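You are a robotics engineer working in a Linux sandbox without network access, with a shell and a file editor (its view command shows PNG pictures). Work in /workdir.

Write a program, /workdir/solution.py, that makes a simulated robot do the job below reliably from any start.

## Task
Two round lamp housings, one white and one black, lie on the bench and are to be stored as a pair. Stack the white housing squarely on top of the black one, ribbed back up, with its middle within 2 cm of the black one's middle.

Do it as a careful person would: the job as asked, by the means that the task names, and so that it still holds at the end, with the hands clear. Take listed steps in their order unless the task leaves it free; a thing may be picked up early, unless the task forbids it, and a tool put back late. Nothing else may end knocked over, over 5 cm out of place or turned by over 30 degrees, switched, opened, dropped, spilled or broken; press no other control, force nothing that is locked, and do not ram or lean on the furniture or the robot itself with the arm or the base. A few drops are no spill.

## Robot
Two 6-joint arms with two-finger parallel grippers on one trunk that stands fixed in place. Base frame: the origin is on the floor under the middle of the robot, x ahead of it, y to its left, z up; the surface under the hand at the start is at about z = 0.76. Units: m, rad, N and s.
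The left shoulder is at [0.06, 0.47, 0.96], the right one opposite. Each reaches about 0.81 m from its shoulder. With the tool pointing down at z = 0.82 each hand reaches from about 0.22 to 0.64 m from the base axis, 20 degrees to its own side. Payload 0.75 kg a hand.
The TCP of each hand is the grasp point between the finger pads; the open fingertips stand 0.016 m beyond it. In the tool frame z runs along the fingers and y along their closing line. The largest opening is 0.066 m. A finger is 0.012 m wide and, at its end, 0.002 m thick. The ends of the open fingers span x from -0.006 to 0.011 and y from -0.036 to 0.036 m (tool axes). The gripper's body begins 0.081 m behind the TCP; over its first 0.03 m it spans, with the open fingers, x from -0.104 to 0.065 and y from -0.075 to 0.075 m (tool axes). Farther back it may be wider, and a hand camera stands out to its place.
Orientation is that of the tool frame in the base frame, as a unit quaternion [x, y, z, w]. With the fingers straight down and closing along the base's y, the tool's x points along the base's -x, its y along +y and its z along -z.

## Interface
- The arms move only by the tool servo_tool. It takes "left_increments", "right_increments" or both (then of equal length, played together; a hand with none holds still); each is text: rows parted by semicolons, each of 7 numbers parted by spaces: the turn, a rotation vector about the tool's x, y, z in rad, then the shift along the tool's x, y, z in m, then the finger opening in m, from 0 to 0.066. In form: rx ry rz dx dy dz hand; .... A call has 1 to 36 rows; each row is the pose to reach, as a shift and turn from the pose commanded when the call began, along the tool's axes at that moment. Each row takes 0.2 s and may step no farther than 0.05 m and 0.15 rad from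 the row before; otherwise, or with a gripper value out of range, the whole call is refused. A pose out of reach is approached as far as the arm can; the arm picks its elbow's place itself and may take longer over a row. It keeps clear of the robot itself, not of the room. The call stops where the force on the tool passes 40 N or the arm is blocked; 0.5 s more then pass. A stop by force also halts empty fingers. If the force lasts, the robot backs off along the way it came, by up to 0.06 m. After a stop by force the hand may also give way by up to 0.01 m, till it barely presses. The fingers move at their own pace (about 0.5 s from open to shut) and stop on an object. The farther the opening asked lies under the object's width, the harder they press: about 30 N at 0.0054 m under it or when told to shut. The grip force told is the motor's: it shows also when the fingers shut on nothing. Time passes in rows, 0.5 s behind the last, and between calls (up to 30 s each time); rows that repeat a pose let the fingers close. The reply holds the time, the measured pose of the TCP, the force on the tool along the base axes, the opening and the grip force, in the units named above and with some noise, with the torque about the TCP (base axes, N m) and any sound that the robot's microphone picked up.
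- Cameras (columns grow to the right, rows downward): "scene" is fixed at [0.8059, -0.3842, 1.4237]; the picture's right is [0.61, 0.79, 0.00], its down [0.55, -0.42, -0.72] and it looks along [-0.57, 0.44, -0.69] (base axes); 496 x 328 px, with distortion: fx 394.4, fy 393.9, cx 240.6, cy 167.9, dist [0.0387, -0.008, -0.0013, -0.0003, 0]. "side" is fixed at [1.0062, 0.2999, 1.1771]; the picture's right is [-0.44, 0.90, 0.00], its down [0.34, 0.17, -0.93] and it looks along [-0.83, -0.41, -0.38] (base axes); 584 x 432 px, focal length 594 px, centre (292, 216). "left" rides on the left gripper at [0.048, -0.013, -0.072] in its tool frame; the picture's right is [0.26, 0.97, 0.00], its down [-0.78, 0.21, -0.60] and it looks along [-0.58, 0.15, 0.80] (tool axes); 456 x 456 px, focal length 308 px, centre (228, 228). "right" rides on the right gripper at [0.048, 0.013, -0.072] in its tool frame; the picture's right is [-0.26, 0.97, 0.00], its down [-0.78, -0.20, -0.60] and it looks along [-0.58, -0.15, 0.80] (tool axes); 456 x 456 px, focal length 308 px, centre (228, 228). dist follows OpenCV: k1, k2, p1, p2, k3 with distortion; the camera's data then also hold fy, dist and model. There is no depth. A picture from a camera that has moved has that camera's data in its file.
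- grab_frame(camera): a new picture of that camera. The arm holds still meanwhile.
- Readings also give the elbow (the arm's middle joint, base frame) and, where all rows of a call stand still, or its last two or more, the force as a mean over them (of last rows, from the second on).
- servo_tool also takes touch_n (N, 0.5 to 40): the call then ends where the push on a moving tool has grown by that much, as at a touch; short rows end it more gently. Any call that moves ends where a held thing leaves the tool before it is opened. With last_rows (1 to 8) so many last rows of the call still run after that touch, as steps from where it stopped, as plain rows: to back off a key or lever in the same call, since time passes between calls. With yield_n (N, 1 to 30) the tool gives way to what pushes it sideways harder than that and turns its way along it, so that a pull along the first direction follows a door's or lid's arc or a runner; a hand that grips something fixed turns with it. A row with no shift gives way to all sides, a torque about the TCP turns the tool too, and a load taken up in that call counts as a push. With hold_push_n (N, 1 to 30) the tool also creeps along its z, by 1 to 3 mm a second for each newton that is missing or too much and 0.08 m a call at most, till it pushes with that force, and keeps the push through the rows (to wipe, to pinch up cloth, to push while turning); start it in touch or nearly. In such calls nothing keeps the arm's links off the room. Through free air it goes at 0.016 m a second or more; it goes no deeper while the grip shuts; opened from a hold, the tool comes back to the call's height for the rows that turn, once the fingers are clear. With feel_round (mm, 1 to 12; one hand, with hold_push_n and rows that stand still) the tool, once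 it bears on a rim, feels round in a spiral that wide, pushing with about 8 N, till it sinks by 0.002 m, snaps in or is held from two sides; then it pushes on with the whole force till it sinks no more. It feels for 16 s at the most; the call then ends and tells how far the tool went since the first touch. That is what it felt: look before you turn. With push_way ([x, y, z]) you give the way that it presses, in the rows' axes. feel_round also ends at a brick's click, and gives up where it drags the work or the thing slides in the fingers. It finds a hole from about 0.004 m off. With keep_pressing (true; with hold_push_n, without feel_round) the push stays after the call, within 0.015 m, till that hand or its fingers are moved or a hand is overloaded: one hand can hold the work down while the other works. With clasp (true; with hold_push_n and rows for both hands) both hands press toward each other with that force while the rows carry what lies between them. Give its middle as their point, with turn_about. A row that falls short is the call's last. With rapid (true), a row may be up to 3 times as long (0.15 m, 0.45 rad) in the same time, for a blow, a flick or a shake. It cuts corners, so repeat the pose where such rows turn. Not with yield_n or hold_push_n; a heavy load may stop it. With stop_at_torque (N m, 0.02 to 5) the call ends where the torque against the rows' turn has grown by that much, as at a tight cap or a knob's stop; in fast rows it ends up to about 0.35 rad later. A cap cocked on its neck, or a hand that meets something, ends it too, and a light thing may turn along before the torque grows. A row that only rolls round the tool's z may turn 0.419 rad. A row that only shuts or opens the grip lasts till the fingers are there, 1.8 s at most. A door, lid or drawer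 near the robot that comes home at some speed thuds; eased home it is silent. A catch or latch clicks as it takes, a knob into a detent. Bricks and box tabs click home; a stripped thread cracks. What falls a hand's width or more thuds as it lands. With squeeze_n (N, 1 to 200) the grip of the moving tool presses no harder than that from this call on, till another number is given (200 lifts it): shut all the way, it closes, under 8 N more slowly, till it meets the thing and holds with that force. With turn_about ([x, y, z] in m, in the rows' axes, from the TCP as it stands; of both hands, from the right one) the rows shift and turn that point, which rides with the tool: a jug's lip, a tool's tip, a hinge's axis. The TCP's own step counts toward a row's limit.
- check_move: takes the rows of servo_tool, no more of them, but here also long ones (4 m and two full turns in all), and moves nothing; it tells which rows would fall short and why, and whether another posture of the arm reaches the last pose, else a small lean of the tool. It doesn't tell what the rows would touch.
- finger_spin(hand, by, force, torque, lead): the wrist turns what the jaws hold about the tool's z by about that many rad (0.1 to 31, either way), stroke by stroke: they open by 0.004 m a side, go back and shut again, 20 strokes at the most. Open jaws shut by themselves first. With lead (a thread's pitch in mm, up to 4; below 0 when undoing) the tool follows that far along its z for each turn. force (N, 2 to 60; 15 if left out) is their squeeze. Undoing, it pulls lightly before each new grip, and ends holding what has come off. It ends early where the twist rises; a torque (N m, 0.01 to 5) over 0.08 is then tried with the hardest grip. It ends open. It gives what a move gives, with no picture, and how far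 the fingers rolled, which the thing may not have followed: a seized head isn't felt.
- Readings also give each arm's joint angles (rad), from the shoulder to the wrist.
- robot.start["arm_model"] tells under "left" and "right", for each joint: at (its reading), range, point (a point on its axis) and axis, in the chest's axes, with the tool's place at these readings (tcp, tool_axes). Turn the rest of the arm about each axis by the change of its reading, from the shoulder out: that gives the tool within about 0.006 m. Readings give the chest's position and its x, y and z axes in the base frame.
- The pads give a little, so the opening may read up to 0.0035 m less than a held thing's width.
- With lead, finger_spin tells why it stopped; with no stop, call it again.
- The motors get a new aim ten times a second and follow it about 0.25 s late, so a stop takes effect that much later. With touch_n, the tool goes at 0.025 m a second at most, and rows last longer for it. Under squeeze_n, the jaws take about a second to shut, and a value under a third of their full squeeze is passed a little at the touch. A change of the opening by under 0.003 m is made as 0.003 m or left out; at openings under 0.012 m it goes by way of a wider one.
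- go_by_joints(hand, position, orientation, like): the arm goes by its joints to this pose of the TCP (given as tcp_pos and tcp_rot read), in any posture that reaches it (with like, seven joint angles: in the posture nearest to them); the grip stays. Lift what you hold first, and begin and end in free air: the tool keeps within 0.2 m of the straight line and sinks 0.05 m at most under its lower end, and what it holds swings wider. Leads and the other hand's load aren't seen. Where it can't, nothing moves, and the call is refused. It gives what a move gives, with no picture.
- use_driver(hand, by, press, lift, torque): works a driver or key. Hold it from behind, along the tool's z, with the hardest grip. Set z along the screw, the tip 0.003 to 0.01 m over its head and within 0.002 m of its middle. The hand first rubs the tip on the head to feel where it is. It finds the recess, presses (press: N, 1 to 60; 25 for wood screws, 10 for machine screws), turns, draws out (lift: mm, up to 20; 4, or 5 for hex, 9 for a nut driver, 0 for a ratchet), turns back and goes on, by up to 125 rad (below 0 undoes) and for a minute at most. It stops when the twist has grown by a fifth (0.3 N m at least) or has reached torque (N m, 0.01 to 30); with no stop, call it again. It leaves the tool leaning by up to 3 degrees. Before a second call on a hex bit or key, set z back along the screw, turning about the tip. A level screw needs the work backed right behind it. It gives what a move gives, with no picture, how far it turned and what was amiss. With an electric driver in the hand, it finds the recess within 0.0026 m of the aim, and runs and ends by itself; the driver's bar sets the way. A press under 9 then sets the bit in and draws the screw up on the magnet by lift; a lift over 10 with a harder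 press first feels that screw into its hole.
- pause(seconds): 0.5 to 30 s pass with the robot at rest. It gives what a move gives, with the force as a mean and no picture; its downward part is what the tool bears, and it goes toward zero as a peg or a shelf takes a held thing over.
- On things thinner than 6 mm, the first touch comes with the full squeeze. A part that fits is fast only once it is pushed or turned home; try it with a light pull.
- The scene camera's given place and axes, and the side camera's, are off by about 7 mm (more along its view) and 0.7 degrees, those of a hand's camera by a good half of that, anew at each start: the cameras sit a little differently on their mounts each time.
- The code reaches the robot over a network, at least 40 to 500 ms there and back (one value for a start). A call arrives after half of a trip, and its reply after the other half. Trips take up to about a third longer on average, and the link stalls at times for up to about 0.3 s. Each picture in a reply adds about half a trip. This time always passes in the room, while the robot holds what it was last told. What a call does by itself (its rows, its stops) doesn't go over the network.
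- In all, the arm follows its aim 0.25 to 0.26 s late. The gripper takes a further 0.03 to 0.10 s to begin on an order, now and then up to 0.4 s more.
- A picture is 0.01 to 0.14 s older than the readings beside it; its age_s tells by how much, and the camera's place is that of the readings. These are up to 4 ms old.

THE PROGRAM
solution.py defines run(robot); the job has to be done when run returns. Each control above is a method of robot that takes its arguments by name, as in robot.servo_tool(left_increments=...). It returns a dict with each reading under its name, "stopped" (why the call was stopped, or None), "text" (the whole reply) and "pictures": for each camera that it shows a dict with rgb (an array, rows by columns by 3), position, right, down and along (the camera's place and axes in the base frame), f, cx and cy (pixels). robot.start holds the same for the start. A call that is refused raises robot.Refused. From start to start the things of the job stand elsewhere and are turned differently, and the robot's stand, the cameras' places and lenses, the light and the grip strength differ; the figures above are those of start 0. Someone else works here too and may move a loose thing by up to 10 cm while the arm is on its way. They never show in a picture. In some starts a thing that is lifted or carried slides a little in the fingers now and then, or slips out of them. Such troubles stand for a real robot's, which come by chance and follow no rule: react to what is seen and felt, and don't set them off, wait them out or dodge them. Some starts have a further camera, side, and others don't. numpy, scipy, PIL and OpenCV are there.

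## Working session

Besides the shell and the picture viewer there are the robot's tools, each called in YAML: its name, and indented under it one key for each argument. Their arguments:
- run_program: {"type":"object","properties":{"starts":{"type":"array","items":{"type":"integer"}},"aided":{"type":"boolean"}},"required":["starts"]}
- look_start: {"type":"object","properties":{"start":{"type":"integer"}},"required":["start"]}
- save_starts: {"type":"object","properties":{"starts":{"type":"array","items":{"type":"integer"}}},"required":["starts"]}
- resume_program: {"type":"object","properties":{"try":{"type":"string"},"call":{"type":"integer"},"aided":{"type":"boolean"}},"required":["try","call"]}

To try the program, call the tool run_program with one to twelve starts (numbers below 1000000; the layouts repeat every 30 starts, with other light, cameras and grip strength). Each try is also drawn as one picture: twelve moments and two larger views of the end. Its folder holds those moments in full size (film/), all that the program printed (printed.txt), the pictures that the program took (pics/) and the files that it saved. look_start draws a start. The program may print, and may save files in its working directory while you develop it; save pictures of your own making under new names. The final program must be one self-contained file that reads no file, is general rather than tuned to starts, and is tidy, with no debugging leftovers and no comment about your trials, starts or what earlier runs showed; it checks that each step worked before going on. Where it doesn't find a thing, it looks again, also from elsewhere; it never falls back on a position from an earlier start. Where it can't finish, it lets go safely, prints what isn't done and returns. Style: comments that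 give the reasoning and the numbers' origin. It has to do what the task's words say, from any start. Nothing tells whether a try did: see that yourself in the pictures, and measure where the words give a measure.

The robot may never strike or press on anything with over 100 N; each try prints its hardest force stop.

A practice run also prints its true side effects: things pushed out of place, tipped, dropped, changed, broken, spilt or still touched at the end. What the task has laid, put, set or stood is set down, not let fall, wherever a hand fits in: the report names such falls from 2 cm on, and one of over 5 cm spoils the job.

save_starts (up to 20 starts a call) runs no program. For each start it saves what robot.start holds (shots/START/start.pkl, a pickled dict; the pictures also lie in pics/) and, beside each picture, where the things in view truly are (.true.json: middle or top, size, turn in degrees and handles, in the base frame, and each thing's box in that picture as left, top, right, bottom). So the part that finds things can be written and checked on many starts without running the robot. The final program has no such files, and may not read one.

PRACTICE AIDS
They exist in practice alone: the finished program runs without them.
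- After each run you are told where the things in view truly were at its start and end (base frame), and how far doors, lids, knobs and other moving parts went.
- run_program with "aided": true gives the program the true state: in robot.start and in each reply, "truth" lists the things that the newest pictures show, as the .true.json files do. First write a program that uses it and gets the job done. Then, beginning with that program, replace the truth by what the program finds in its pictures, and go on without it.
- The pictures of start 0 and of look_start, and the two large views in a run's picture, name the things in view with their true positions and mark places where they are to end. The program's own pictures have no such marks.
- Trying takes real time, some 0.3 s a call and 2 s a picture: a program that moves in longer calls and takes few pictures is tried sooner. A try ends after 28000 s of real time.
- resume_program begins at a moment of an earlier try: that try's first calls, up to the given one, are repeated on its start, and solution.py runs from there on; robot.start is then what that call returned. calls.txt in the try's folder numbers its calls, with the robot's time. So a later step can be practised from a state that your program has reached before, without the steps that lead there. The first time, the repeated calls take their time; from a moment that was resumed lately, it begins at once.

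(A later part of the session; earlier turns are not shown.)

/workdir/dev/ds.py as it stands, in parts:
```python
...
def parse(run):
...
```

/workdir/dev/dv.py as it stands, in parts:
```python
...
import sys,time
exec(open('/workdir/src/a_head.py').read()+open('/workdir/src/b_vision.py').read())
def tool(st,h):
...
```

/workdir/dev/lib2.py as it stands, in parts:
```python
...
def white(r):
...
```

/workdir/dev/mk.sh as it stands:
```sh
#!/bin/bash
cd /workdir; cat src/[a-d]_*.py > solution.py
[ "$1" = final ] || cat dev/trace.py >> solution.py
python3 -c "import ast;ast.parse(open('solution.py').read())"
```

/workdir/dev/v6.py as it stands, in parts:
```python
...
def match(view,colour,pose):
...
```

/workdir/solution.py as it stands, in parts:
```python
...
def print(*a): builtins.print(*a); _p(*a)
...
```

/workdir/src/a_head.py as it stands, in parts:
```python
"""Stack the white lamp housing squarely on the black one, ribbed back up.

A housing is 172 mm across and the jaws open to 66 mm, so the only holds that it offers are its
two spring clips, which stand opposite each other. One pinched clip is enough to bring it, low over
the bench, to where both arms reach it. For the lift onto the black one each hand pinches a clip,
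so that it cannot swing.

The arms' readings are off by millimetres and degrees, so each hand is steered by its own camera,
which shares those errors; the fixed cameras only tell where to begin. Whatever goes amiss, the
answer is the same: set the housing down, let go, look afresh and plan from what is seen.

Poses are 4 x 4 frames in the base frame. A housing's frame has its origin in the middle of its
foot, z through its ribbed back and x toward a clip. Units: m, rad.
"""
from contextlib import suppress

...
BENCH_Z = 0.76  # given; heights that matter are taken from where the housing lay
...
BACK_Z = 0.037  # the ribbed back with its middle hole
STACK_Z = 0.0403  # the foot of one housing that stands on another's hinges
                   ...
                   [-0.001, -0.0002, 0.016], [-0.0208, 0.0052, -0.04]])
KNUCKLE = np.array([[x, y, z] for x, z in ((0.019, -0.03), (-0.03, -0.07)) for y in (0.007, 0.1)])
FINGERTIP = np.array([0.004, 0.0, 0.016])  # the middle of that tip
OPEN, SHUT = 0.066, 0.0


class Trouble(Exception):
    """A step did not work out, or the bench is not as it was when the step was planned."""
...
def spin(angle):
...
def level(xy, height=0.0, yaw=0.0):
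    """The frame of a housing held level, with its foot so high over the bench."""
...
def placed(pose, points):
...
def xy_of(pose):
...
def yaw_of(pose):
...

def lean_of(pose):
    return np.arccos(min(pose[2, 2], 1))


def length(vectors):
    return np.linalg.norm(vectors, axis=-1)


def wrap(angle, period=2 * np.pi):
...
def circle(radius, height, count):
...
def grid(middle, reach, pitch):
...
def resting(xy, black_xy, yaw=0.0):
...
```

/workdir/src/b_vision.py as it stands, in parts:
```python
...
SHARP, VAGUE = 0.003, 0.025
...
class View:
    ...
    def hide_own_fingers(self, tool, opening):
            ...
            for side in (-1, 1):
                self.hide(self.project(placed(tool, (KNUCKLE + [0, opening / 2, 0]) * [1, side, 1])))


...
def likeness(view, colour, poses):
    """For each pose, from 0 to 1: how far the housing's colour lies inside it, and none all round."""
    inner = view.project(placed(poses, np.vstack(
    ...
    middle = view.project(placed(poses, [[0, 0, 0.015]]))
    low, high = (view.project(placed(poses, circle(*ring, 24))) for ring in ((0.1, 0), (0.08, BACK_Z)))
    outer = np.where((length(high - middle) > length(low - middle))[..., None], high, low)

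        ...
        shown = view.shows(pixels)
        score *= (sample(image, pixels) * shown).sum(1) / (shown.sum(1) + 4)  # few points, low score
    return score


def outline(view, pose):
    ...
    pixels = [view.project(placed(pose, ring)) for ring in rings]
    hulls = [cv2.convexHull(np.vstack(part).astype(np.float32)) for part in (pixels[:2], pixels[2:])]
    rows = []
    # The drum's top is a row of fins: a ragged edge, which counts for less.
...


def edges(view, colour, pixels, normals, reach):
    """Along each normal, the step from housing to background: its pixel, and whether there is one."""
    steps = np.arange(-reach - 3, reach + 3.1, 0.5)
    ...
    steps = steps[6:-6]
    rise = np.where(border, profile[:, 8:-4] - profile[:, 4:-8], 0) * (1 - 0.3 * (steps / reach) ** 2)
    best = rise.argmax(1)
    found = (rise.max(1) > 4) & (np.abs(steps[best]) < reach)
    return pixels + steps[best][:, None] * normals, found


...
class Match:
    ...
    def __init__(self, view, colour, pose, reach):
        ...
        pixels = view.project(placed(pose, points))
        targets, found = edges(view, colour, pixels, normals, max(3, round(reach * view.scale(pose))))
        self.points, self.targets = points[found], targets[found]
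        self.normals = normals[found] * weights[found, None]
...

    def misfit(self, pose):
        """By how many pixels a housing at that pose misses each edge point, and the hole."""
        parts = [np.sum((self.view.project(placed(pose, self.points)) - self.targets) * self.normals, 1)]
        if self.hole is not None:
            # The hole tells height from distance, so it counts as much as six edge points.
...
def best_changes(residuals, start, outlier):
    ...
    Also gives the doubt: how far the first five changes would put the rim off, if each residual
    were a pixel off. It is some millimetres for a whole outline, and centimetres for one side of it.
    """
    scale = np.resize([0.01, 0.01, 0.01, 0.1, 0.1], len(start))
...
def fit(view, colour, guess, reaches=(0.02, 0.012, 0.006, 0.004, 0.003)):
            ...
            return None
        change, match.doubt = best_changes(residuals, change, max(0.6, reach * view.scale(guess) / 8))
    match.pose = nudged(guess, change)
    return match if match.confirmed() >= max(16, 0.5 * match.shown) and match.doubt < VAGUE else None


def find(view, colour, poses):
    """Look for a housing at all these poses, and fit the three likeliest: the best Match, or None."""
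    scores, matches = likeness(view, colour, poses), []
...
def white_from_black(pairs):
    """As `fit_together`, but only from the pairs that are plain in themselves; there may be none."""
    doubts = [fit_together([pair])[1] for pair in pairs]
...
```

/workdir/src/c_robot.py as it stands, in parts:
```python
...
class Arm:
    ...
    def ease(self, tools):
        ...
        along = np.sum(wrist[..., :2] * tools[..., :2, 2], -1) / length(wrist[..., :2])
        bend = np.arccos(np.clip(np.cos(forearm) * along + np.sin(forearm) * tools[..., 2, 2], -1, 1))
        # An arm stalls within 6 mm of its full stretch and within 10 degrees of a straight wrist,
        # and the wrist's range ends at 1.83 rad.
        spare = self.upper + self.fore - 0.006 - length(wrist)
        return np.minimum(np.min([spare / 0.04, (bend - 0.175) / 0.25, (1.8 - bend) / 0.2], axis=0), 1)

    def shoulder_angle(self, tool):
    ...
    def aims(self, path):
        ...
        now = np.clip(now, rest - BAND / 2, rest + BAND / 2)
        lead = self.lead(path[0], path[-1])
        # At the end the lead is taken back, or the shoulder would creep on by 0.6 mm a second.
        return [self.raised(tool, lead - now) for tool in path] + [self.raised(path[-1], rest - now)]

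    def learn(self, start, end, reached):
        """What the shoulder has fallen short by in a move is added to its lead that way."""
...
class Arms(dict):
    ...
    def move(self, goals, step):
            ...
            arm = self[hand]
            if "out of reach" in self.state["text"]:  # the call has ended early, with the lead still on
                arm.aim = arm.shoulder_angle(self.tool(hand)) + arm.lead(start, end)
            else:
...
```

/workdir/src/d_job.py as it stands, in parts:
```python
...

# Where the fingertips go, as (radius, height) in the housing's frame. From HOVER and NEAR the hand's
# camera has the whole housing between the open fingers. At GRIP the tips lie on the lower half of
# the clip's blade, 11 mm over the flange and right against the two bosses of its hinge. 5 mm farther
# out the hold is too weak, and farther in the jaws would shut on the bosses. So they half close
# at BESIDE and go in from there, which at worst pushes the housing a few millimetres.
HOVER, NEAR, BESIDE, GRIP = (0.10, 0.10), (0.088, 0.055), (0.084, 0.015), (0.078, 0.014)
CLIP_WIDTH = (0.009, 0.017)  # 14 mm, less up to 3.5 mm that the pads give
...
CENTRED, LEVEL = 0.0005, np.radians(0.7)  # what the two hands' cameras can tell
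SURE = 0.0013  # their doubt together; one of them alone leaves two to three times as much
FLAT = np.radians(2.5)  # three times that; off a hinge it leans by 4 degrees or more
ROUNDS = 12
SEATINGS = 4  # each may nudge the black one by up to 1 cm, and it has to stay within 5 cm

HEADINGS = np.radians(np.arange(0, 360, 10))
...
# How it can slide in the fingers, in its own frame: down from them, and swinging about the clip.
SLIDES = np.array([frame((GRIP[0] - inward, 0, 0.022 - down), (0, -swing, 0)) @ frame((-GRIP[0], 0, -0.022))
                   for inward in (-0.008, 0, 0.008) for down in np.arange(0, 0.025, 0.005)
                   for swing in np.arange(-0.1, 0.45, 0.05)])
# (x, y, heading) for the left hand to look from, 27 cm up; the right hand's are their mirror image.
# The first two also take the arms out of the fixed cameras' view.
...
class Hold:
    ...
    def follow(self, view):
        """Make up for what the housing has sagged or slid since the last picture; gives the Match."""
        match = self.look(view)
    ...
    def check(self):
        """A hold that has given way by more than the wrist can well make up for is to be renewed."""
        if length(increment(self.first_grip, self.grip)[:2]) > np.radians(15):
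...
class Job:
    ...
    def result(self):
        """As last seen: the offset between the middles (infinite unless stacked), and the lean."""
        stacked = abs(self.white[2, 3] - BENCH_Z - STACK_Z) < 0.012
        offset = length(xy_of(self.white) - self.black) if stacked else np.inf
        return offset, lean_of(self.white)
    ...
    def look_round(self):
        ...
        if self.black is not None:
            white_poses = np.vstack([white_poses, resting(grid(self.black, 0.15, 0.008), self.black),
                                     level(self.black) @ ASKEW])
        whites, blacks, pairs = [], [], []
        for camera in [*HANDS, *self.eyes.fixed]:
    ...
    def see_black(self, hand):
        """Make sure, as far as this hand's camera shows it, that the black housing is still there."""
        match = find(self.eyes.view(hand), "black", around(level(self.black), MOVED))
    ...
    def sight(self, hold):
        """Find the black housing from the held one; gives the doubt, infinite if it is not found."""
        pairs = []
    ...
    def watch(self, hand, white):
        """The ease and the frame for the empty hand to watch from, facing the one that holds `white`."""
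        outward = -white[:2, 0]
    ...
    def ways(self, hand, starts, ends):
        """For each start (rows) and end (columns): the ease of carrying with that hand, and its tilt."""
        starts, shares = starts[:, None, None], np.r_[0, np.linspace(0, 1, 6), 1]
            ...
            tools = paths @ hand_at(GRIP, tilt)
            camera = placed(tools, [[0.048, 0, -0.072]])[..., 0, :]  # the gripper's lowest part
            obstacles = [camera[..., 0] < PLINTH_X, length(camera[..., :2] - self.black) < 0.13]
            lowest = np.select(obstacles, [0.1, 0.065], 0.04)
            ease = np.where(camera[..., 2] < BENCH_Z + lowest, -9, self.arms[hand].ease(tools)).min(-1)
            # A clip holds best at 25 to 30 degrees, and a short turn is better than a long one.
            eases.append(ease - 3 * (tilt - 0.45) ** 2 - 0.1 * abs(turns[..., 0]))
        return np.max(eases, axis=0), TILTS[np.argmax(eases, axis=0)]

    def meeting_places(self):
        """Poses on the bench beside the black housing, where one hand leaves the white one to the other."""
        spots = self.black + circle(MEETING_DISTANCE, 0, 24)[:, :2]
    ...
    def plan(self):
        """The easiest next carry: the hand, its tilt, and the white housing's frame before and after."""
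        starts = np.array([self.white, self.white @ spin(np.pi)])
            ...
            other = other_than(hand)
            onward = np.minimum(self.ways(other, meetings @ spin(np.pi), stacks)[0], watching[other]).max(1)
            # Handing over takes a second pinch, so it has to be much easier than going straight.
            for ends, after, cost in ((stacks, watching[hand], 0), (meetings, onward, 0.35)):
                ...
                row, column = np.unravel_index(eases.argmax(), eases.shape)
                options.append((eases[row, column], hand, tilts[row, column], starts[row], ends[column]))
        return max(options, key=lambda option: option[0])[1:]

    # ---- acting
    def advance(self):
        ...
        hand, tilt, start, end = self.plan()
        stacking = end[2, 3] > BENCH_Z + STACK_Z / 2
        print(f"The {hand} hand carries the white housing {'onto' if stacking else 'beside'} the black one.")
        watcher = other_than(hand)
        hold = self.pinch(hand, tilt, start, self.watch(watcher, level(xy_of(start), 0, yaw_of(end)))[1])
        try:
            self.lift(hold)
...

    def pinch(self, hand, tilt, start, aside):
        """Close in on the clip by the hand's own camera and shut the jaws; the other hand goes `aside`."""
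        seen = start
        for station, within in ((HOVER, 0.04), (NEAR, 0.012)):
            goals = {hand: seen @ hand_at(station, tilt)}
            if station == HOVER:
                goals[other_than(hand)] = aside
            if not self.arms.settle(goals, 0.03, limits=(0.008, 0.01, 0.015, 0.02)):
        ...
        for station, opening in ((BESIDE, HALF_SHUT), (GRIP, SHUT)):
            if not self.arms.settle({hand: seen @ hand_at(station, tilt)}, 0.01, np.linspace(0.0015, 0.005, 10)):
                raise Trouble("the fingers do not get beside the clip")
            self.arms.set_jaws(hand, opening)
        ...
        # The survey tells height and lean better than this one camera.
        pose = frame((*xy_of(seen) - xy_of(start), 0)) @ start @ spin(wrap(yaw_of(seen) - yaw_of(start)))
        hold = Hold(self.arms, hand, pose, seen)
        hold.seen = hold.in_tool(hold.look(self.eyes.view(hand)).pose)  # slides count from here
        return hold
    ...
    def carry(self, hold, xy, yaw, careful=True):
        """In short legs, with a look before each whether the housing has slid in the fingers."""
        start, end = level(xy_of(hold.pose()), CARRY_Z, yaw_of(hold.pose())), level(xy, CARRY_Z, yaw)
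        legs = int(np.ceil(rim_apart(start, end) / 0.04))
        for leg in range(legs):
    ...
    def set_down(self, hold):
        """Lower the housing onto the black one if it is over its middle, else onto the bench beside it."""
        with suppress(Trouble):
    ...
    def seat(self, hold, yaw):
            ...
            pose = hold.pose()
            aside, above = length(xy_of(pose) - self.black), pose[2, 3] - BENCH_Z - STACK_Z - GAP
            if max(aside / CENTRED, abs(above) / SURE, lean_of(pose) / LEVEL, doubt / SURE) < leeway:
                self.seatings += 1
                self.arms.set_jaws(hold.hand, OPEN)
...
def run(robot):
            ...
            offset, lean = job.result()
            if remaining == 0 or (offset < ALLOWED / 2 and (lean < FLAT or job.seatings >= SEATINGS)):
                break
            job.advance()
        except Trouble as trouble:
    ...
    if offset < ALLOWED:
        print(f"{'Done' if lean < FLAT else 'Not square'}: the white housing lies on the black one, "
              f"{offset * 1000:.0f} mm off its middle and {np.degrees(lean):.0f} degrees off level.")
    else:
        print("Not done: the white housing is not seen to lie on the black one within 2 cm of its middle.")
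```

```bash
cd /workdir && cp -r src src_before_tidy && awk 'length>100 {print FILENAME": "FNR": "length}' src/*.py | wc -l; awk 'length>100 {print FILENAME": "FNR": "length}' src/*.py; python3 -m pyflakes --version 2>&1; python3 -m pylint --version 2>&1 | head -1; cat dev/trace.py | head -80
```

```text
45
src/b_vision.py: 96: 101
src/b_vision.py: 143: 102
src/b_vision.py: 148: 103
src/b_vision.py: 160: 101
src/b_vision.py: 168: 101
src/b_vision.py: 183: 102
src/b_vision.py: 197: 102
src/b_vision.py: 229: 102
src/b_vision.py: 237: 105
src/b_vision.py: 258: 101
src/b_vision.py: 276: 102
src/b_vision.py: 278: 101
src/b_vision.py: 282: 102
src/b_vision.py: 316: 101
src/c_robot.py: 36: 102
src/c_robot.py: 40: 103
src/c_robot.py: 62: 101
src/c_robot.py: 116: 104
src/d_job.py: 3: 101
src/d_job.py: 5: 101
src/d_job.py: 38: 108
src/d_job.py: 108: 102
src/d_job.py: 115: 101
src/d_job.py: 166: 101
src/d_job.py: 214: 102
src/d_job.py: 221: 101
src/d_job.py: 248: 105
src/d_job.py: 257: 105
src/d_job.py: 269: 103
src/d_job.py: 275: 108
src/d_job.py: 282: 105
src/d_job.py: 291: 108
src/d_job.py: 297: 105
src/d_job.py: 306: 109
src/d_job.py: 308: 105
src/d_job.py: 323: 107
src/d_job.py: 334: 113
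src/d_job.py: 340: 105
src/d_job.py: 354: 101
src/d_job.py: 367: 107
src/d_job.py: 406: 101
src/d_job.py: 449: 102
src/d_job.py: 457: 101
src/d_job.py: 458: 101
src/d_job.py: 460: 107
python3.13: No module named pyflakes
python3.13: No module named pylint


# ======== development tracing (not part of the final file)
import pickle, builtins
np.set_printoptions(precision=4, suppress=True, linewidth=220)
_F=open('trace.txt','w')
def _p(*a): builtins.print(*a,file=_F,flush=True)
def print(*a): builtins.print(*a); _p(*a)
def _d(p):
    if p is None: return 'None'
    return '%s lean %s yaw %.0f'%(p[:3,3].round(4),np.degrees([-p[1,2],p[0,2]]).round(1),np.degrees(yaw_of(p)))
def _truth(st):
    H=[t for t in st.get('truth',[]) if 'yaw' in t]
    s=' '.join('%s y%s t%s'%(t['centre'],t['yaw'],t['tilt']) for t in H)
    if len(H)==2: s+=' d%s'%((np.array(H[0]['centre'])-H[1]['centre'])*1000).round().astype(int)
    return s
_N=[0]; _LOG=[]
_play=Arms.play
def play(self,changes):
    _N[0]+=1
    try: _play(self,changes)
    finally:
        st=self.state
        _p('  .%d t=%.1f'%(_N[0],st['time']),' | '.join('%s %s w%.4f g%.0f F%s'%(h[0],np.array(st[h+'_tcp_pos']),st[h+'_width'],st[h+'_grasp_force'],np.round(st[h+'_ft_force']).astype(int)) for h in changes),_truth(st),st['stopped'] or '', [l for l in st['text'].split('\n') if 'sound' in l.lower() or 'hear' in l.lower()] or '')
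        _LOG.append(({h:np.array(r[-1]) for h,r in changes.items()},{k:v for k,v in self.state.items() if k!='pictures'}))
        pickle.dump(({k:v for k,v in self.robot.start.items() if k!='pictures'},_LOG),open('log.pkl','wb'))
Arms.play=play
_view=Eyes.view
def view(self,c):
    _N[0]+=1
    m=self.mounts.get(c); v=_view(self,c); v.name='%s#%d'%(c,_N[0])
    if c in HANDS and m is not self.mounts[c]: _p('  mount',c,self.mounts[c])
    return v
Eyes.view=view
_fit=fit
def fit(v,col,g,**k):
    r=_fit(v,col,g,**k); _p('  fit',v.name,col,'None from '+_d(g) if r is None else _d(r.pose)+' %d/%d dbt %.0f'%(r.confirmed(),r.shown,r.doubt*1000)); return r
_wfb=white_from_black
def white_from_black(pairs):
    r,d=_wfb(pairs)
    if r is None: _p('  norel',len(pairs))
    else: _p('  rel',len(pairs),(r[:3,3]*1000).round(1),np.degrees([-r[1,2],r[0,2]]).round(1),'dbt %.1f'%(d*1000))
    return r,d
_settle=Arms.settle
def settle(self,goals,*a,**k):
    m=_settle(self,goals,*a,**k)
    if max(self.miss(h,g) for h,g in goals.items())>0.004: _p('  miss',{h:((g-self.tool(h))[:3,3]*1000).round(1) for h,g in goals.items()})
    return m
Arms.settle=settle
def _wrap(cls,name,fmt):
    f=getattr(cls,name)
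    def g(self,*a,**k):
        r=f(self,*a,**k); _p(' ',name,fmt(self,r,a)); return r
    setattr(cls,name,g)
_wrap(Job,'look_round',lambda s,r,a:(r,_d(s.white),s.black,_truth(s.arms.state)))
_wrap(Job,'see_white',lambda s,r,a:_d(r))
_wrap(Job,'sight',lambda s,r,a:('t=%.1f'%s.arms.state['time'],_truth(s.arms.state)))
_wrap(Job,'plan',lambda s,r,a:(r[0],round(np.degrees(r[1])),_d(r[2]),_d(r[3])))
_wrap(Hold,'toward',lambda s,r,a:('off %s lean %s L%s'%(((s.pose()-a[0])[:3,3]*1000).round(1),np.degrees([-s.pose()[1,2],s.pose()[0,2]]).round(1),(s.arms[s.hand].leads*1000).round().astype(int))))
_follow=Hold.follow
def follow(self,view):
    if not hasattr(self,'s0'): self.s0=self.seen
    m=_follow(self,view); d=increment(self.s0,self.in_tool(m.pose)); _p('  inhand',(d[3:]*1000).round(1),np.degrees(d[:2]).round(1),'%d/%d'%(m.confirmed(),m.shown)); return m
Hold.follow=follow
_pause=Arms.pause
def pause(self,s): _N[0]+=1; _pause(self,s)
Arms.pause=pause
_seat=Job.seat
def seat(self,hold,yaw):
    _sj=self.arms.set_jaws
    def sj(h,o):
        p=hold.pose(); B=[t for t in self.arms.state.get('truth',[]) if 'yaw' in t]
        _p('  RELEASE t=%.1f'%self.arms.state['time'],((p-level(self.black))[:3,3]*1000).round(2),np.degrees([-p[1,2],p[0,2]]).round(1),'yaw %.0f'%np.degrees(yaw),_truth(self.arms.state)); _sj(h,o)
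    self.arms.set_jaws=sj
    try: _seat(self,hold,yaw)
    finally: del self.arms.set_jaws
Job.seat=seat
```

```bash
cd /workdir && cat > dev/tidy.py <<'EOF'
import re
def sub(path, pairs):
    s=open(path).read()
    for a,b in pairs:
        assert s.count(a)==1,(path,s.count(a),a)
        s=s.replace(a,b)
    open(path,'w').write(s)

s=open('src/a_head.py').read()
old=s[:s.index('from contextlib')]
sub('src/a_head.py',[(old,'''"""Stack the white lamp housing squarely on the black one, ribbed back up.

A housing is 172 mm across and the jaws open to 66 mm, so the only holds that it offers are its
two spring clips, which stand opposite each other. One hand pinches a clip and carries the white
housing low over the bench, while the other one watches from across with its camera. Where no arm
reaches both housings well, one sets the white one down beside the black one for the other.

The arms' readings are off by millimetres and degrees, so the hands are steered by their own
cameras, which share those errors; the fixed cameras mainly tell where to begin. Whatever goes
amiss, the answer is the same: set the housing down, let go, look afresh and plan from what is seen.

Poses are 4 x 4 frames in the base frame. A housing's frame has its origin in the middle of its
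foot, z through its ribbed back and x toward a clip. Units: m, rad.
"""
'''),
('''KNUCKLE = np.array([[x, y, z] for x, z in ((0.019, -0.03), (-0.03, -0.07)) for y in (0.007, 0.1)])
FINGERTIP = np.array([0.004, 0.0, 0.016])  # the middle of that tip
''','''FINGERTIP = np.array([0.004, 0.0, 0.016])  # the middle of that tip
# Likewise, a sheet that covers the joint at the finger's root and all that lies outward of it.
KNUCKLE = np.array([[x, y, z] for x, z in ((0.019, -0.03), (-0.03, -0.07)) for y in (0.007, 0.1)])
HAND_CAMERA = np.array([0.048, 0.0, -0.072])  # given; the lowest part of a gripper that leans
'''),
('''def lean_of(pose):
    return np.arccos(min(pose[2, 2], 1))
''','''def lean_of(pose):
    return np.arccos(min(pose[2, 2], 1))


def height_of(pose):
    return pose[2, 3] - BENCH_Z
'''),
])

sub('src/b_vision.py',[
('''                self.hide(self.project(placed(tool, (KNUCKLE + [0, opening / 2, 0]) * [1, side, 1])))
''','''                knuckle = (KNUCKLE + [0, opening / 2, 0]) * [1, side, 1]
                self.hide(self.project(placed(tool, knuckle)))
'''),
('''"""For each pose, from 0 to 1: how far the housing's colour lies inside it, and none all round."""''',
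 '''"""For each pose, from 0 to 1: whether the housing's colour fills it, with none all round."""'''),
('''    low, high = (view.project(placed(poses, circle(*ring, 24))) for ring in ((0.1, 0), (0.08, BACK_Z)))
''','''    low = view.project(placed(poses, circle(0.1, 0, 24)))
    high = view.project(placed(poses, circle(0.08, BACK_Z, 24)))
'''),
('''        score *= (sample(image, pixels) * shown).sum(1) / (shown.sum(1) + 4)  # few points, low score
''','''        # The 4 gives a low score where only few of the points are in view.
        score *= (sample(image, pixels) * shown).sum(1) / (shown.sum(1) + 4)
'''),
('''    hulls = [cv2.convexHull(np.vstack(part).astype(np.float32)) for part in (pixels[:2], pixels[2:])]
''','''    flange, drum = np.vstack(pixels[:2]), np.vstack(pixels[2:])
    hulls = [cv2.convexHull(part.astype(np.float32)) for part in (flange, drum)]
'''),
('''"""Along each normal, the step from housing to background: its pixel, and whether there is one."""''',
 '''"""Along each normal, the step from housing to background: its pixel, and if there is one."""'''),
('''    rise = np.where(border, profile[:, 8:-4] - profile[:, 4:-8], 0) * (1 - 0.3 * (steps / reach) ** 2)
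''','''    rise = np.where(border, profile[:, 8:-4] - profile[:, 4:-8], 0)
    rise = rise * (1 - 0.3 * (steps / reach) ** 2)  # of two like steps, the nearer one wins
'''),
('''        targets, found = edges(view, colour, pixels, normals, max(3, round(reach * view.scale(pose))))
''','''        pixel_reach = max(3, round(reach * view.scale(pose)))
        targets, found = edges(view, colour, pixels, normals, pixel_reach)
'''),
('''        parts = [np.sum((self.view.project(placed(pose, self.points)) - self.targets) * self.normals, 1)]
''','''        pixels = self.view.project(placed(pose, self.points))
        parts = [np.sum((pixels - self.targets) * self.normals, 1)]
'''),
('''    were a pixel off. It is some millimetres for a whole outline, and centimetres for one side of it.
''','''    were a pixel off. It is some millimetres for a whole outline, and centimetres for one side.
'''),
('''        change, match.doubt = best_changes(residuals, change, max(0.6, reach * view.scale(guess) / 8))
''','''        outlier = max(0.6, reach * view.scale(guess) / 8)
        change, match.doubt = best_changes(residuals, change, outlier)
'''),
('''    return match if match.confirmed() >= max(16, 0.5 * match.shown) and match.doubt < VAGUE else None
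''','''    # Half of the outline that is in view has to lie on edges, and a sixth of the whole at least.
    believable = match.confirmed() >= max(16, 0.5 * match.shown) and match.doubt < VAGUE
    return match if believable else None
'''),
('''"""Look for a housing at all these poses, and fit the three likeliest: the best Match, or None."""''',
 '''"""Look for a housing at these poses, and fit the three likeliest: the best Match, or None."""'''),
('''"""As `fit_together`, but only from the pairs that are plain in themselves; there may be none."""''',
 '''"""As `fit_together`, but only from pairs that are plain in themselves; there may be none."""'''),
])

sub('src/c_robot.py',[
('''        bend = np.arccos(np.clip(np.cos(forearm) * along + np.sin(forearm) * tools[..., 2, 2], -1, 1))
''','''        cosine = np.cos(forearm) * along + np.sin(forearm) * tools[..., 2, 2]
        bend = np.arccos(np.clip(cosine, -1, 1))
'''),
('''        return np.minimum(np.min([spare / 0.04, (bend - 0.175) / 0.25, (1.8 - bend) / 0.2], axis=0), 1)
''','''        margins = [spare / 0.04, (bend - 0.175) / 0.25, (1.8 - bend) / 0.2]
        return np.minimum(np.min(margins, axis=0), 1)
'''),
('''        lead = self.lead(path[0], path[-1])
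        # At the end the lead is taken back, or the shoulder would creep on by 0.6 mm a second.
        return [self.raised(tool, lead - now) for tool in path] + [self.raised(path[-1], rest - now)]
''','''        lead = self.lead(path[0], path[-1])
        aims = [self.raised(tool, lead - now) for tool in path]
        # At the end the lead is taken back, or the shoulder would creep on by 0.6 mm a second.
        return aims + [self.raised(path[-1], rest - now)]
'''),
('''            if "out of reach" in self.state["text"]:  # the call has ended early, with the lead still on
''','''            if "out of reach" in self.state["text"]:  # the call ended early, with the lead still on
'''),
])

sub('src/d_job.py',[
('''# Where the fingertips go, as (radius, height) in the housing's frame. From HOVER and NEAR the hand's
# camera has the whole housing between the open fingers. At GRIP the tips lie on the lower half of
# the clip's blade, 11 mm over the flange and right against the two bosses of its hinge. 5 mm farther
# out the hold is too weak, and farther in the jaws would shut on the bosses. So they half close
# at BESIDE and go in from there, which at worst pushes the housing a few millimetres.
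''','''# Where the fingertips go, as (radius, height) in the housing's frame. From HOVER and NEAR the
# hand's camera has the whole housing between the open fingers. At GRIP the tips lie on the lower
# half of the clip's blade, 11 mm over the flange and right against the two bosses of its hinge.
# 5 mm farther out the hold is too weak, and farther in the jaws would shut on the bosses. So they
# half close at BESIDE and go in from there, which at worst pushes the housing a few millimetres.
'''),
('''SURE = 0.0013  # their doubt together; one of them alone leaves two to three times as much
FLAT = np.radians(2.5)  # three times that; off a hinge it leans by 4 degrees or more
ROUNDS = 12
''','''SURE = 0.0013  # their doubt together; one of them alone leaves two to three times as much
GAP_LEEWAY = 0.0013  # two thirds of the gap, so that some of it is left
FLAT = np.radians(2.5)  # three times LEVEL; off a hinge it leans by 4 degrees or more
ROUNDS = 12  # the job takes one or two; each slip or moved housing takes one more
'''),
('''SLIDES = np.array([frame((GRIP[0] - inward, 0, 0.022 - down), (0, -swing, 0)) @ frame((-GRIP[0], 0, -0.022))
                   for inward in (-0.008, 0, 0.008) for down in np.arange(0, 0.025, 0.005)
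                   for swing in np.arange(-0.1, 0.45, 0.05)])
''','''PIVOT = np.array([GRIP[0], 0, 0.022])  # the middle of the pads' patch on the clip
SLIDES = np.array([frame(PIVOT - [inward, 0, down], (0, -swing, 0)) @ frame(-PIVOT)
                   for inward in (-0.008, 0, 0.008) for down in np.arange(0, 0.025, 0.005)
                   for swing in np.arange(-0.1, 0.45, 0.05)])
'''),
('''"""Make up for what the housing has sagged or slid since the last picture; gives the Match."""''',
 '''"""Make up for what it has sagged or slid since the last picture; gives the Match."""'''),
('''"""A hold that has given way by more than the wrist can well make up for is to be renewed."""''',
 '''"""A hold that has given way by more than the wrist can make up for is to be renewed."""'''),
('''        stacked = abs(self.white[2, 3] - BENCH_Z - STACK_Z) < 0.012
''','''        stacked = abs(height_of(self.white) - STACK_Z) < 0.012
'''),
('''            white_poses = np.vstack([white_poses, resting(grid(self.black, 0.15, 0.008), self.black),
                                     level(self.black) @ ASKEW])
''','''            near_black = resting(grid(self.black, 0.15, 0.008), self.black)
            white_poses = np.vstack([white_poses, near_black, level(self.black) @ ASKEW])
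'''),
('''"""Make sure, as far as this hand's camera shows it, that the black housing is still there."""''',
 '''"""Make sure, as far as this hand's camera shows it, that the black one is still there."""'''),
('''"""Find the black housing from the held one; gives the doubt, infinite if it is not found."""''',
 '''"""Find the black housing from the held one; gives the doubt, infinite if not found."""'''),
('''"""The ease and the frame for the empty hand to watch from, facing the one that holds `white`."""''',
 '''"""The ease and the frame for the empty hand to watch from, facing the one with `white`."""'''),
('''"""For each start (rows) and end (columns): the ease of carrying with that hand, and its tilt."""''',
 '''"""For each start (rows) and end (columns): the ease of the carry and the hand's tilt."""'''),
('''            camera = placed(tools, [[0.048, 0, -0.072]])[..., 0, :]  # the gripper's lowest part
            obstacles = [camera[..., 0] < PLINTH_X, length(camera[..., :2] - self.black) < 0.13]
            lowest = np.select(obstacles, [0.1, 0.065], 0.04)
            ease = np.where(camera[..., 2] < BENCH_Z + lowest, -9, self.arms[hand].ease(tools)).min(-1)
            # A clip holds best at 25 to 30 degrees, and a short turn is better than a long one.
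            eases.append(ease - 3 * (tilt - 0.45) ** 2 - 0.1 * abs(turns[..., 0]))
''','''            # The camera's middle has to stay 4 cm over the bench, and higher over what is on it.
            camera = placed(tools, [HAND_CAMERA])[..., 0, :]
            obstacles = [camera[..., 0] < PLINTH_X, length(camera[..., :2] - self.black) < 0.13]
            too_low = camera[..., 2] < BENCH_Z + np.select(obstacles, [0.1, 0.065], 0.04)
            ease = np.where(too_low, -9, self.arms[hand].ease(tools)).min(-1)
            # The pads cover most of the clip at 26 degrees, and a short turn beats a long one.
            eases.append(ease - 3 * (tilt - 0.45) ** 2 - 0.1 * abs(turns[..., 0]))
'''),
('''"""Poses on the bench beside the black housing, where one hand leaves the white one to the other."""''',
 '''"""Poses beside the black housing, where one hand can leave the white one to the other."""'''),
('''"""The easiest next carry: the hand, its tilt, and the white housing's frame before and after."""''',
 '''"""The easiest next carry: the hand, its tilt, and the white one's pose before and after."""'''),
('''            onward = np.minimum(self.ways(other, meetings @ spin(np.pi), stacks)[0], watching[other]).max(1)
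''','''            onward = self.ways(other, meetings @ spin(np.pi), stacks)[0]
            onward = np.minimum(onward, watching[other]).max(1)
'''),
('''                options.append((eases[row, column], hand, tilts[row, column], starts[row], ends[column]))
        return max(options, key=lambda option: option[0])[1:]
''','''                carry = hand, tilts[row, column], starts[row], ends[column]
                options.append((eases[row, column], carry))
        return max(options, key=lambda option: option[0])[1]
'''),
('''        stacking = end[2, 3] > BENCH_Z + STACK_Z / 2
        print(f"The {hand} hand carries the white housing {'onto' if stacking else 'beside'} the black one.")
        watcher = other_than(hand)
        hold = self.pinch(hand, tilt, start, self.watch(watcher, level(xy_of(start), 0, yaw_of(end)))[1])
''','''        stacking = height_of(end) > STACK_Z / 2
        where = "onto" if stacking else "beside"
        print(f"The {hand} hand carries the white housing {where} the black one.")
        post = self.watch(other_than(hand), level(xy_of(start), 0, yaw_of(end)))[1]
        hold = self.pinch(hand, tilt, start, post)
'''),
('''    def pinch(self, hand, tilt, start, aside):
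        """Close in on the clip by the hand's own camera and shut the jaws; the other hand goes `aside`."""
''','''    def pinch(self, hand, tilt, start, post):
        """Close in on the clip by the hand's own camera and shut; the watcher goes to its post."""
'''),
('''goals[other_than(hand)] = aside''','''goals[other_than(hand)] = post'''),
('''            if not self.arms.settle({hand: seen @ hand_at(station, tilt)}, 0.01, np.linspace(0.0015, 0.005, 10)):
''','''            goals = {hand: seen @ hand_at(station, tilt)}
            if not self.arms.settle(goals, 0.01, limits=np.linspace(0.0015, 0.005, 10)):
'''),
('''        pose = frame((*xy_of(seen) - xy_of(start), 0)) @ start @ spin(wrap(yaw_of(seen) - yaw_of(start)))
        hold = Hold(self.arms, hand, pose, seen)
''','''        shift, turn = xy_of(seen) - xy_of(start), wrap(yaw_of(seen) - yaw_of(start))
        hold = Hold(self.arms, hand, frame((*shift, 0)) @ start @ spin(turn), seen)
'''),
('''        start, end = level(xy_of(hold.pose()), CARRY_Z, yaw_of(hold.pose())), level(xy, CARRY_Z, yaw)
''','''        start = level(xy_of(hold.pose()), CARRY_Z, yaw_of(hold.pose()))
        end = level(xy, CARRY_Z, yaw)
'''),
('''"""Lower the housing onto the black one if it is over its middle, else onto the bench beside it."""''',
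 '''"""Lower the housing: onto the black one if it is over its middle, else onto the bench."""'''),
('''            aside, above = length(xy_of(pose) - self.black), pose[2, 3] - BENCH_Z - STACK_Z - GAP
            if max(aside / CENTRED, abs(above) / SURE, lean_of(pose) / LEVEL, doubt / SURE) < leeway:
''','''            aside, above = length(xy_of(pose) - self.black), height_of(pose) - STACK_Z - GAP
            errors = aside / CENTRED, abs(above) / GAP_LEEWAY, lean_of(pose) / LEVEL, doubt / SURE
            if max(errors) < leeway:
'''),
('''            if remaining == 0 or (offset < ALLOWED / 2 and (lean < FLAT or job.seatings >= SEATINGS)):
                break
''','''            # Half of the allowance is kept for the cameras' errors.
            finished = offset < ALLOWED / 2 and (lean < FLAT or job.seatings >= SEATINGS)
            if finished or remaining == 0:
                break
'''),
('''        print(f"{'Done' if lean < FLAT else 'Not square'}: the white housing lies on the black one, "
              f"{offset * 1000:.0f} mm off its middle and {np.degrees(lean):.0f} degrees off level.")
    else:
        print("Not done: the white housing is not seen to lie on the black one within 2 cm of its middle.")
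''','''        verdict = "Done" if lean < FLAT else "Not square"
        print(f"{verdict}: the white housing lies on the black one, {offset * 1000:.0f} mm off "
              f"its middle and {np.degrees(lean):.0f} degrees off level.")
    else:
        print("Not done: the white housing is not seen on the black one within 2 cm of its middle.")
'''),
])
EOF
python3 dev/tidy.py && awk 'length>100 {print FILENAME": "FNR": "length": "$0}' src/*.py
dev/mk.sh final
python3 - <<'EOF'
import ast,re
s=open('/workdir/solution.py').read()
t=ast.parse(s)
names=set()
for n in ast.walk(t):
    if isinstance(n,(ast.FunctionDef,ast.ClassDef)): names.add(n.name)
    if isinstance(n,ast.Name) and isinstance(n.ctx,ast.Store): names.add(n.id)
    if isinstance(n,ast.Attribute) and isinstance(n.ctx,ast.Store): names.add(n.attr)
    if isinstance(n,ast.arg): names.add(n.arg)
loads=set()
for n in ast.walk(t):
    if isinstance(n,ast.Name) and isinstance(n.ctx,ast.Load): loads.add(n.id)
    if isinstance(n,ast.Attribute) and isinstance(n.ctx,ast.Load): loads.add(n.attr)
print('unused',sorted(names-loads))
import builtins
print('undefined',sorted(n.id for n in ast.walk(t) if isinstance(n,ast.Name) and n.id not in names and not hasattr(builtins,n.id) and n.id not in('np','cv2','suppress','least_squares','Rotation')))
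print(len(s.splitlines()))
EOF
```

```text
unused ['_', 'run']
undefined ['refusal', 'trouble', 'trouble', 'trouble']
1153
```

```bash
cd /workdir && python3 - <<'EOF'
p='src/d_job.py'
s=open(p).read()
a="# The pads cover most of the clip at 26 degrees, and a short turn beats a long one."
assert a in s
s=s.replace(a,"# The hold is firmest at a tilt of about 26 degrees; a short turn beats a long one.")
a="# the middle of the pads' patch on the clip"
assert a in s
s=s.replace(a,"# about the middle of where the pads touch the clip")
open(p,'w').write(s)
EOF
dev/mk.sh final; awk 'length>100' solution.py | wc -l; tail -28 solution.py; cp solution.py dev/final_v1.py
```

```text
0
                        self.arms.settle({hand: back}, 0.015, limits=(0.02, 0.03))
                    break
                except Trouble as trouble:
                    print(f"While letting go, {trouble}.")


def run(robot):
    job = Job(robot)
    for remaining in range(ROUNDS, -1, -1):
        offset = lean = np.inf
        try:
            job.survey()
            offset, lean = job.result()
            # Half of the allowance is kept for the cameras' errors.
            finished = offset < ALLOWED / 2 and (lean < FLAT or job.seatings >= SEATINGS)
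            if finished or remaining == 0:
                break
            job.advance()
        except Trouble as trouble:
            print(f"Looking again, as {trouble}.")
        job.withdraw()
    job.withdraw(CLEAR_Z + 0.06)
    if offset < ALLOWED:
        verdict = "Done" if lean < FLAT else "Not square"
        print(f"{verdict}: the white housing lies on the black one, {offset * 1000:.0f} mm off "
              f"its middle and {np.degrees(lean):.0f} degrees off level.")
    else:
        print("Not done: the white housing is not seen on the black one within 2 cm of its middle.")
```

run_program:
  starts: [130,131]

```text
start 130: the program ran to its end; ended at 102 s after 79 calls; force stops 0; side effects: none; picture: runs/028_start130/film.png
truly, at the start (base frame, m): downlight housing middle [0.518, 0.372, 0.781], turned 140.0 degrees; downlight housing middle [0.352, -0.061, 0.78], turned -156.0 degrees; spring clip middle [0.458, 0.423, 0.785], turned to -0.0 degrees (shut 0.0, open 145.0); spring clip middle [0.279, -0.093, 0.783], turned to -0.0 degrees (shut 0.0, open 145.0); spring clip middle [0.425, -0.029, 0.783], turned to -0.0 degrees (shut 0.0, open 145.0); spring clip middle [0.579, 0.321, 0.783], turned to -0.0 degrees (shut 0.0, open 145.0)
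truly, at the end (base frame, m): downlight housing middle [0.351, -0.061, 0.819], turned 141.0 degrees; downlight housing middle [0.352, -0.061, 0.78], turned -156.0 degrees; spring clip middle [0.29, -0.011, 0.822], turned to -0.0 degrees (shut 0.0, open 145.0); spring clip middle [0.413, -0.11, 0.822], turned to -0.0 degrees (shut 0.0, open 145.0); spring clip middle [0.279, -0.093, 0.783], turned to -0.0 degrees (shut 0.0, open 145.0); spring clip middle [0.425, -0.029, 0.783], turned to -0.0 degrees (shut 0.0, open 145.0); polybag middle [0.425, -0.496, 0.76]; polybag middle [0.73, -0.476, 0.76]
truly, parts that move: spring clip turns from 0 (shut) to 145 (open) degrees: -0 at the start, -0 to -0 on the way, -0 at the end; spring clip turns from 0 (shut) to 145 (open) degrees: -0 at the start, -0 to -0 on the way, -0 at the end; spring clip turns from 0 (shut) to 145 (open) degrees: -0 at the start, -0 to -0 on the way, -0 at the end; spring clip turns from 0 (shut) to 145 (open) degrees: -0 at the start, -0 to -0 on the way, -0 at the end; spring clip turns from 0 (shut) to 145 (open) degrees: -0 at the start, -0 to -0 on the way, -0 at the end; spring clip turns from 0 (shut) to 145 (open) degrees: -0 at the start, -0 to -0 on the way, -0 at the end; spring clip turns from 0 (shut) to 145 (open) degrees: 0.2 at the start, 0.2 to 0.2 on the way, 0.2 at the end; spring clip turns from 0 (shut) to 145 (open) degrees: -0 at the start, -0 to -0 on the way, -0 at the end
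The left hand carries the white housing onto the black one.
Done: the white housing lies on the black one, 1 mm off its middle and 0 degrees off level.

start 131: the program ran to its end; ended at 289 s after 219 calls; force stops 0; side effects: none; picture: runs/028_start131/film.png
truly, at the start (base frame, m): downlight housing middle [0.518, 0.172, 0.781], turned 140.0 degrees; downlight housing middle [0.458, -0.191, 0.78], turned -145.0 degrees; spring clip middle [0.393, -0.237, 0.783], turned to -0.0 degrees (shut 0.0, open 145.0); spring clip middle [0.458, 0.223, 0.785], turned to -0.0 degrees (shut 0.0, open 145.0); spring clip middle [0.523, -0.145, 0.783], turned to -0.0 degrees (shut 0.0, open 145.0); spring clip middle [0.579, 0.121, 0.783], turned to -0.0 degrees (shut 0.0, open 145.0)
truly, at the end (base frame, m): downlight housing middle [0.457, -0.192, 0.819], turned 109.0 degrees; downlight housing middle [0.457, -0.192, 0.78], turned -145.0 degrees; spring clip middle [0.483, -0.267, 0.822], turned to -0.0 degrees (shut 0.0, open 145.0); spring clip middle [0.431, -0.117, 0.822], turned to -0.0 degrees (shut 0.0, open 145.0); spring clip middle [0.392, -0.237, 0.783], turned to -0.0 degrees (shut 0.0, open 145.0); spring clip middle [0.522, -0.147, 0.783], turned to -0.0 degrees (shut 0.0, open 145.0); polybag middle [0.425, -0.696, 0.76]
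truly, parts that move: spring clip turns from 0 (shut) to 145 (open) degrees: -0 at the start, -0 to -0 on the way, -0 at the end; spring clip turns from 0 (shut) to 145 (open) degrees: -0 at the start, -0 to -0 on the way, -0 at the end; spring clip turns from 0 (shut) to 145 (open) degrees: -0 at the start, -0 to -0 on the way, -0 at the end; spring clip turns from 0 (shut) to 145 (open) degrees: -0 at the start, -0 to -0 on the way, -0 at the end; spring clip turns from 0 (shut) to 145 (open) degrees: -0 at the start, -0 to -0 on the way, -0 at the end; spring clip turns from 0 (shut) to 145 (open) degrees: -0 at the start, -0 to -0 on the way, -0 at the end; spring clip turns from 0 (shut) to 145 (open) degrees: 0.9 at the start, 0.9 to 0.9 on the way, 0.9 at the end; spring clip turns from 0 (shut) to 145 (open) degrees: -0 at the start, -0 to -0 on the way, -0 at the end
The left hand carries the white housing beside the black one.
The right hand carries the white housing onto the black one.
The right hand carries the white housing onto the black one.
The right hand carries the white housing onto the black one.
Done: the white housing lies on the black one, 1 mm off its middle and 0 degrees off level.
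```

View /workdir/runs/028_start130/film.png

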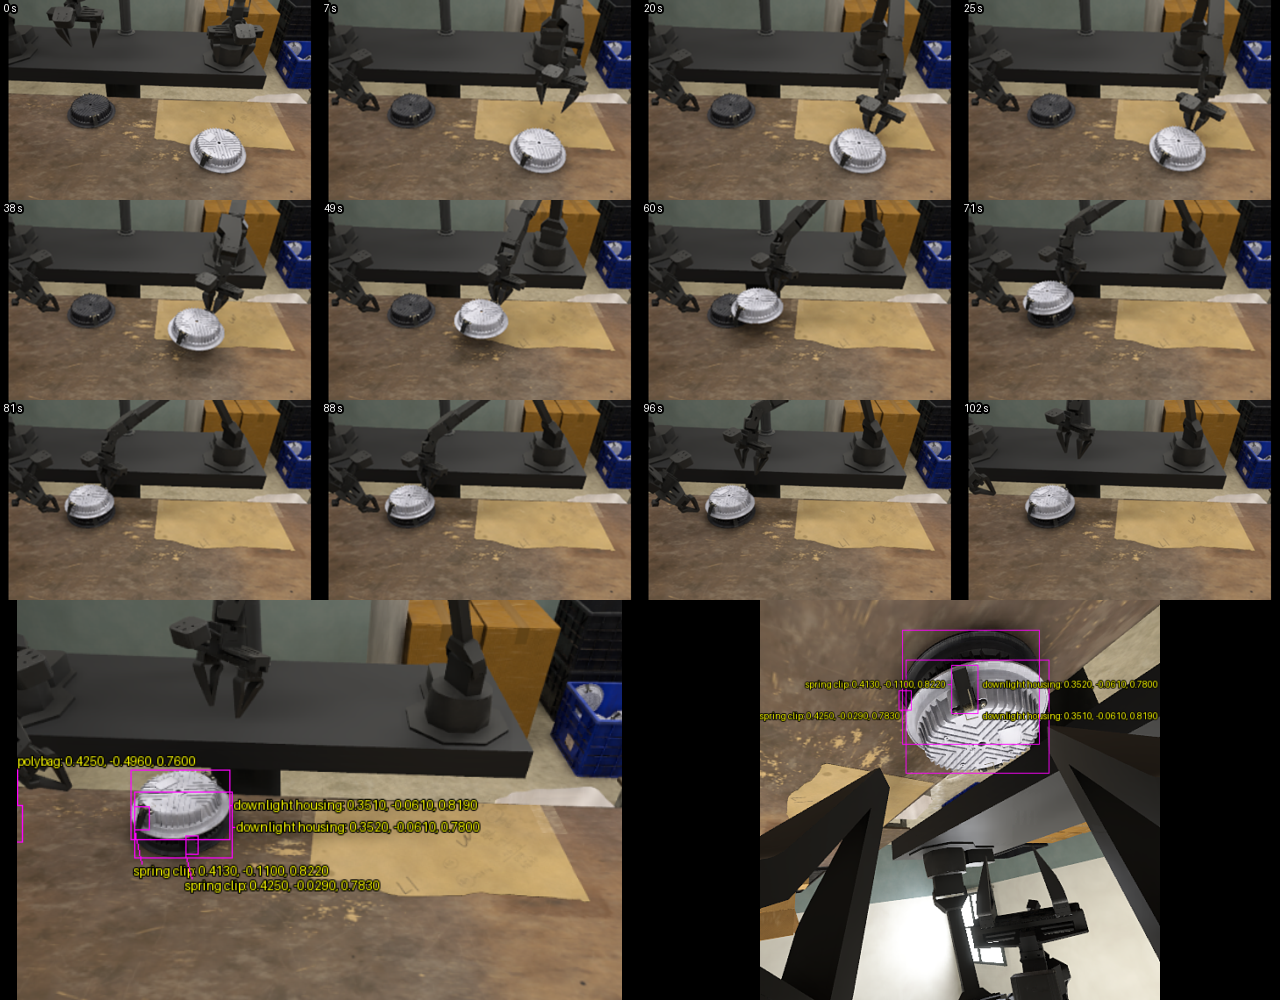

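View /workdir/runs/028_start131/film.png

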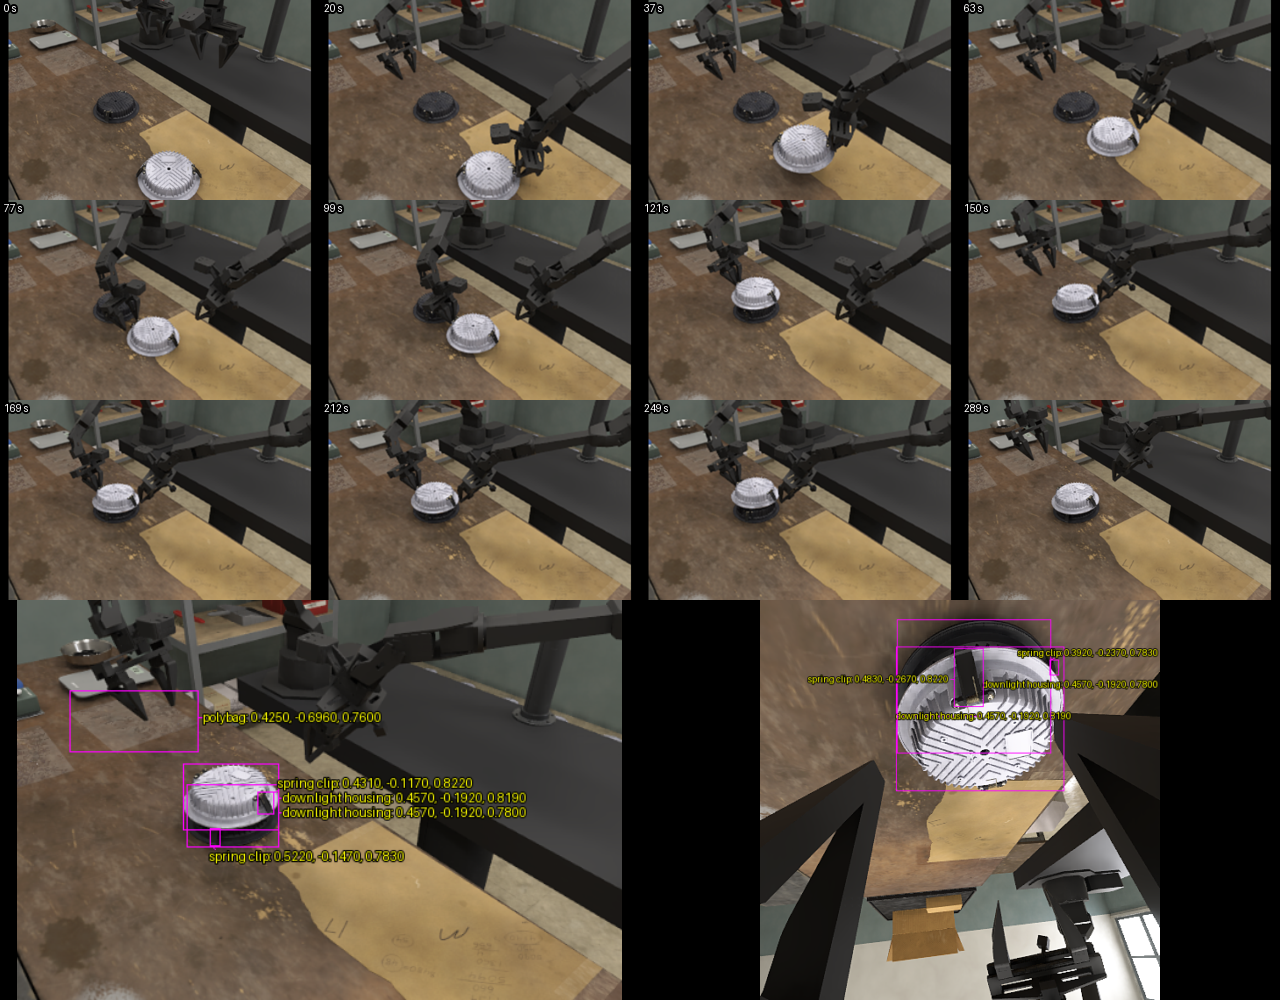

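```bash
cd /workdir && python3 - <<'EOF'
p='src/d_job.py'
s=open(p).read()
i=s.index('def run(robot):')
s=s[:i]+'''def in_words(offset, lean):
    return f"{offset * 1000:.0f} mm off its middle and {np.degrees(lean):.0f} degrees off level"


def run(robot):
    job = Job(robot)
    for remaining in range(ROUNDS, -1, -1):
        offset = lean = np.inf
        try:
            job.survey()
            offset, lean = job.result()
            # Half of the allowance is kept for the cameras' errors.
            finished = offset < ALLOWED / 2 and (lean < FLAT or job.seatings >= SEATINGS)
            if finished or remaining == 0:
                break
            if np.isfinite(offset):
                print(f"Seating it again, as it lies on the black one {in_words(offset, lean)}.")
            job.advance()
        except Trouble as trouble:
            print(f"Looking again, as {trouble}.")
        job.withdraw()
    job.withdraw(CLEAR_Z + 0.06)
    if offset < ALLOWED:
        verdict = "Done" if lean < FLAT else "Not square"
        print(f"{verdict}: the white housing lies on the black one, {in_words(offset, lean)}.")
    else:
        print("Not done: the white housing is not seen on the black one within 2 cm of its middle.")
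'''
open(p,'w').write(s)
EOF
dev/mk.sh final; awk 'length>100' solution.py | wc -l; cp solution.py dev/final_v2.py; python3 -c "
import solution as s; print(s.in_words(0.0031,0.05))"; rm -rf __pycache__
```

```text
0
3 mm off its middle and 3 degrees off level
```

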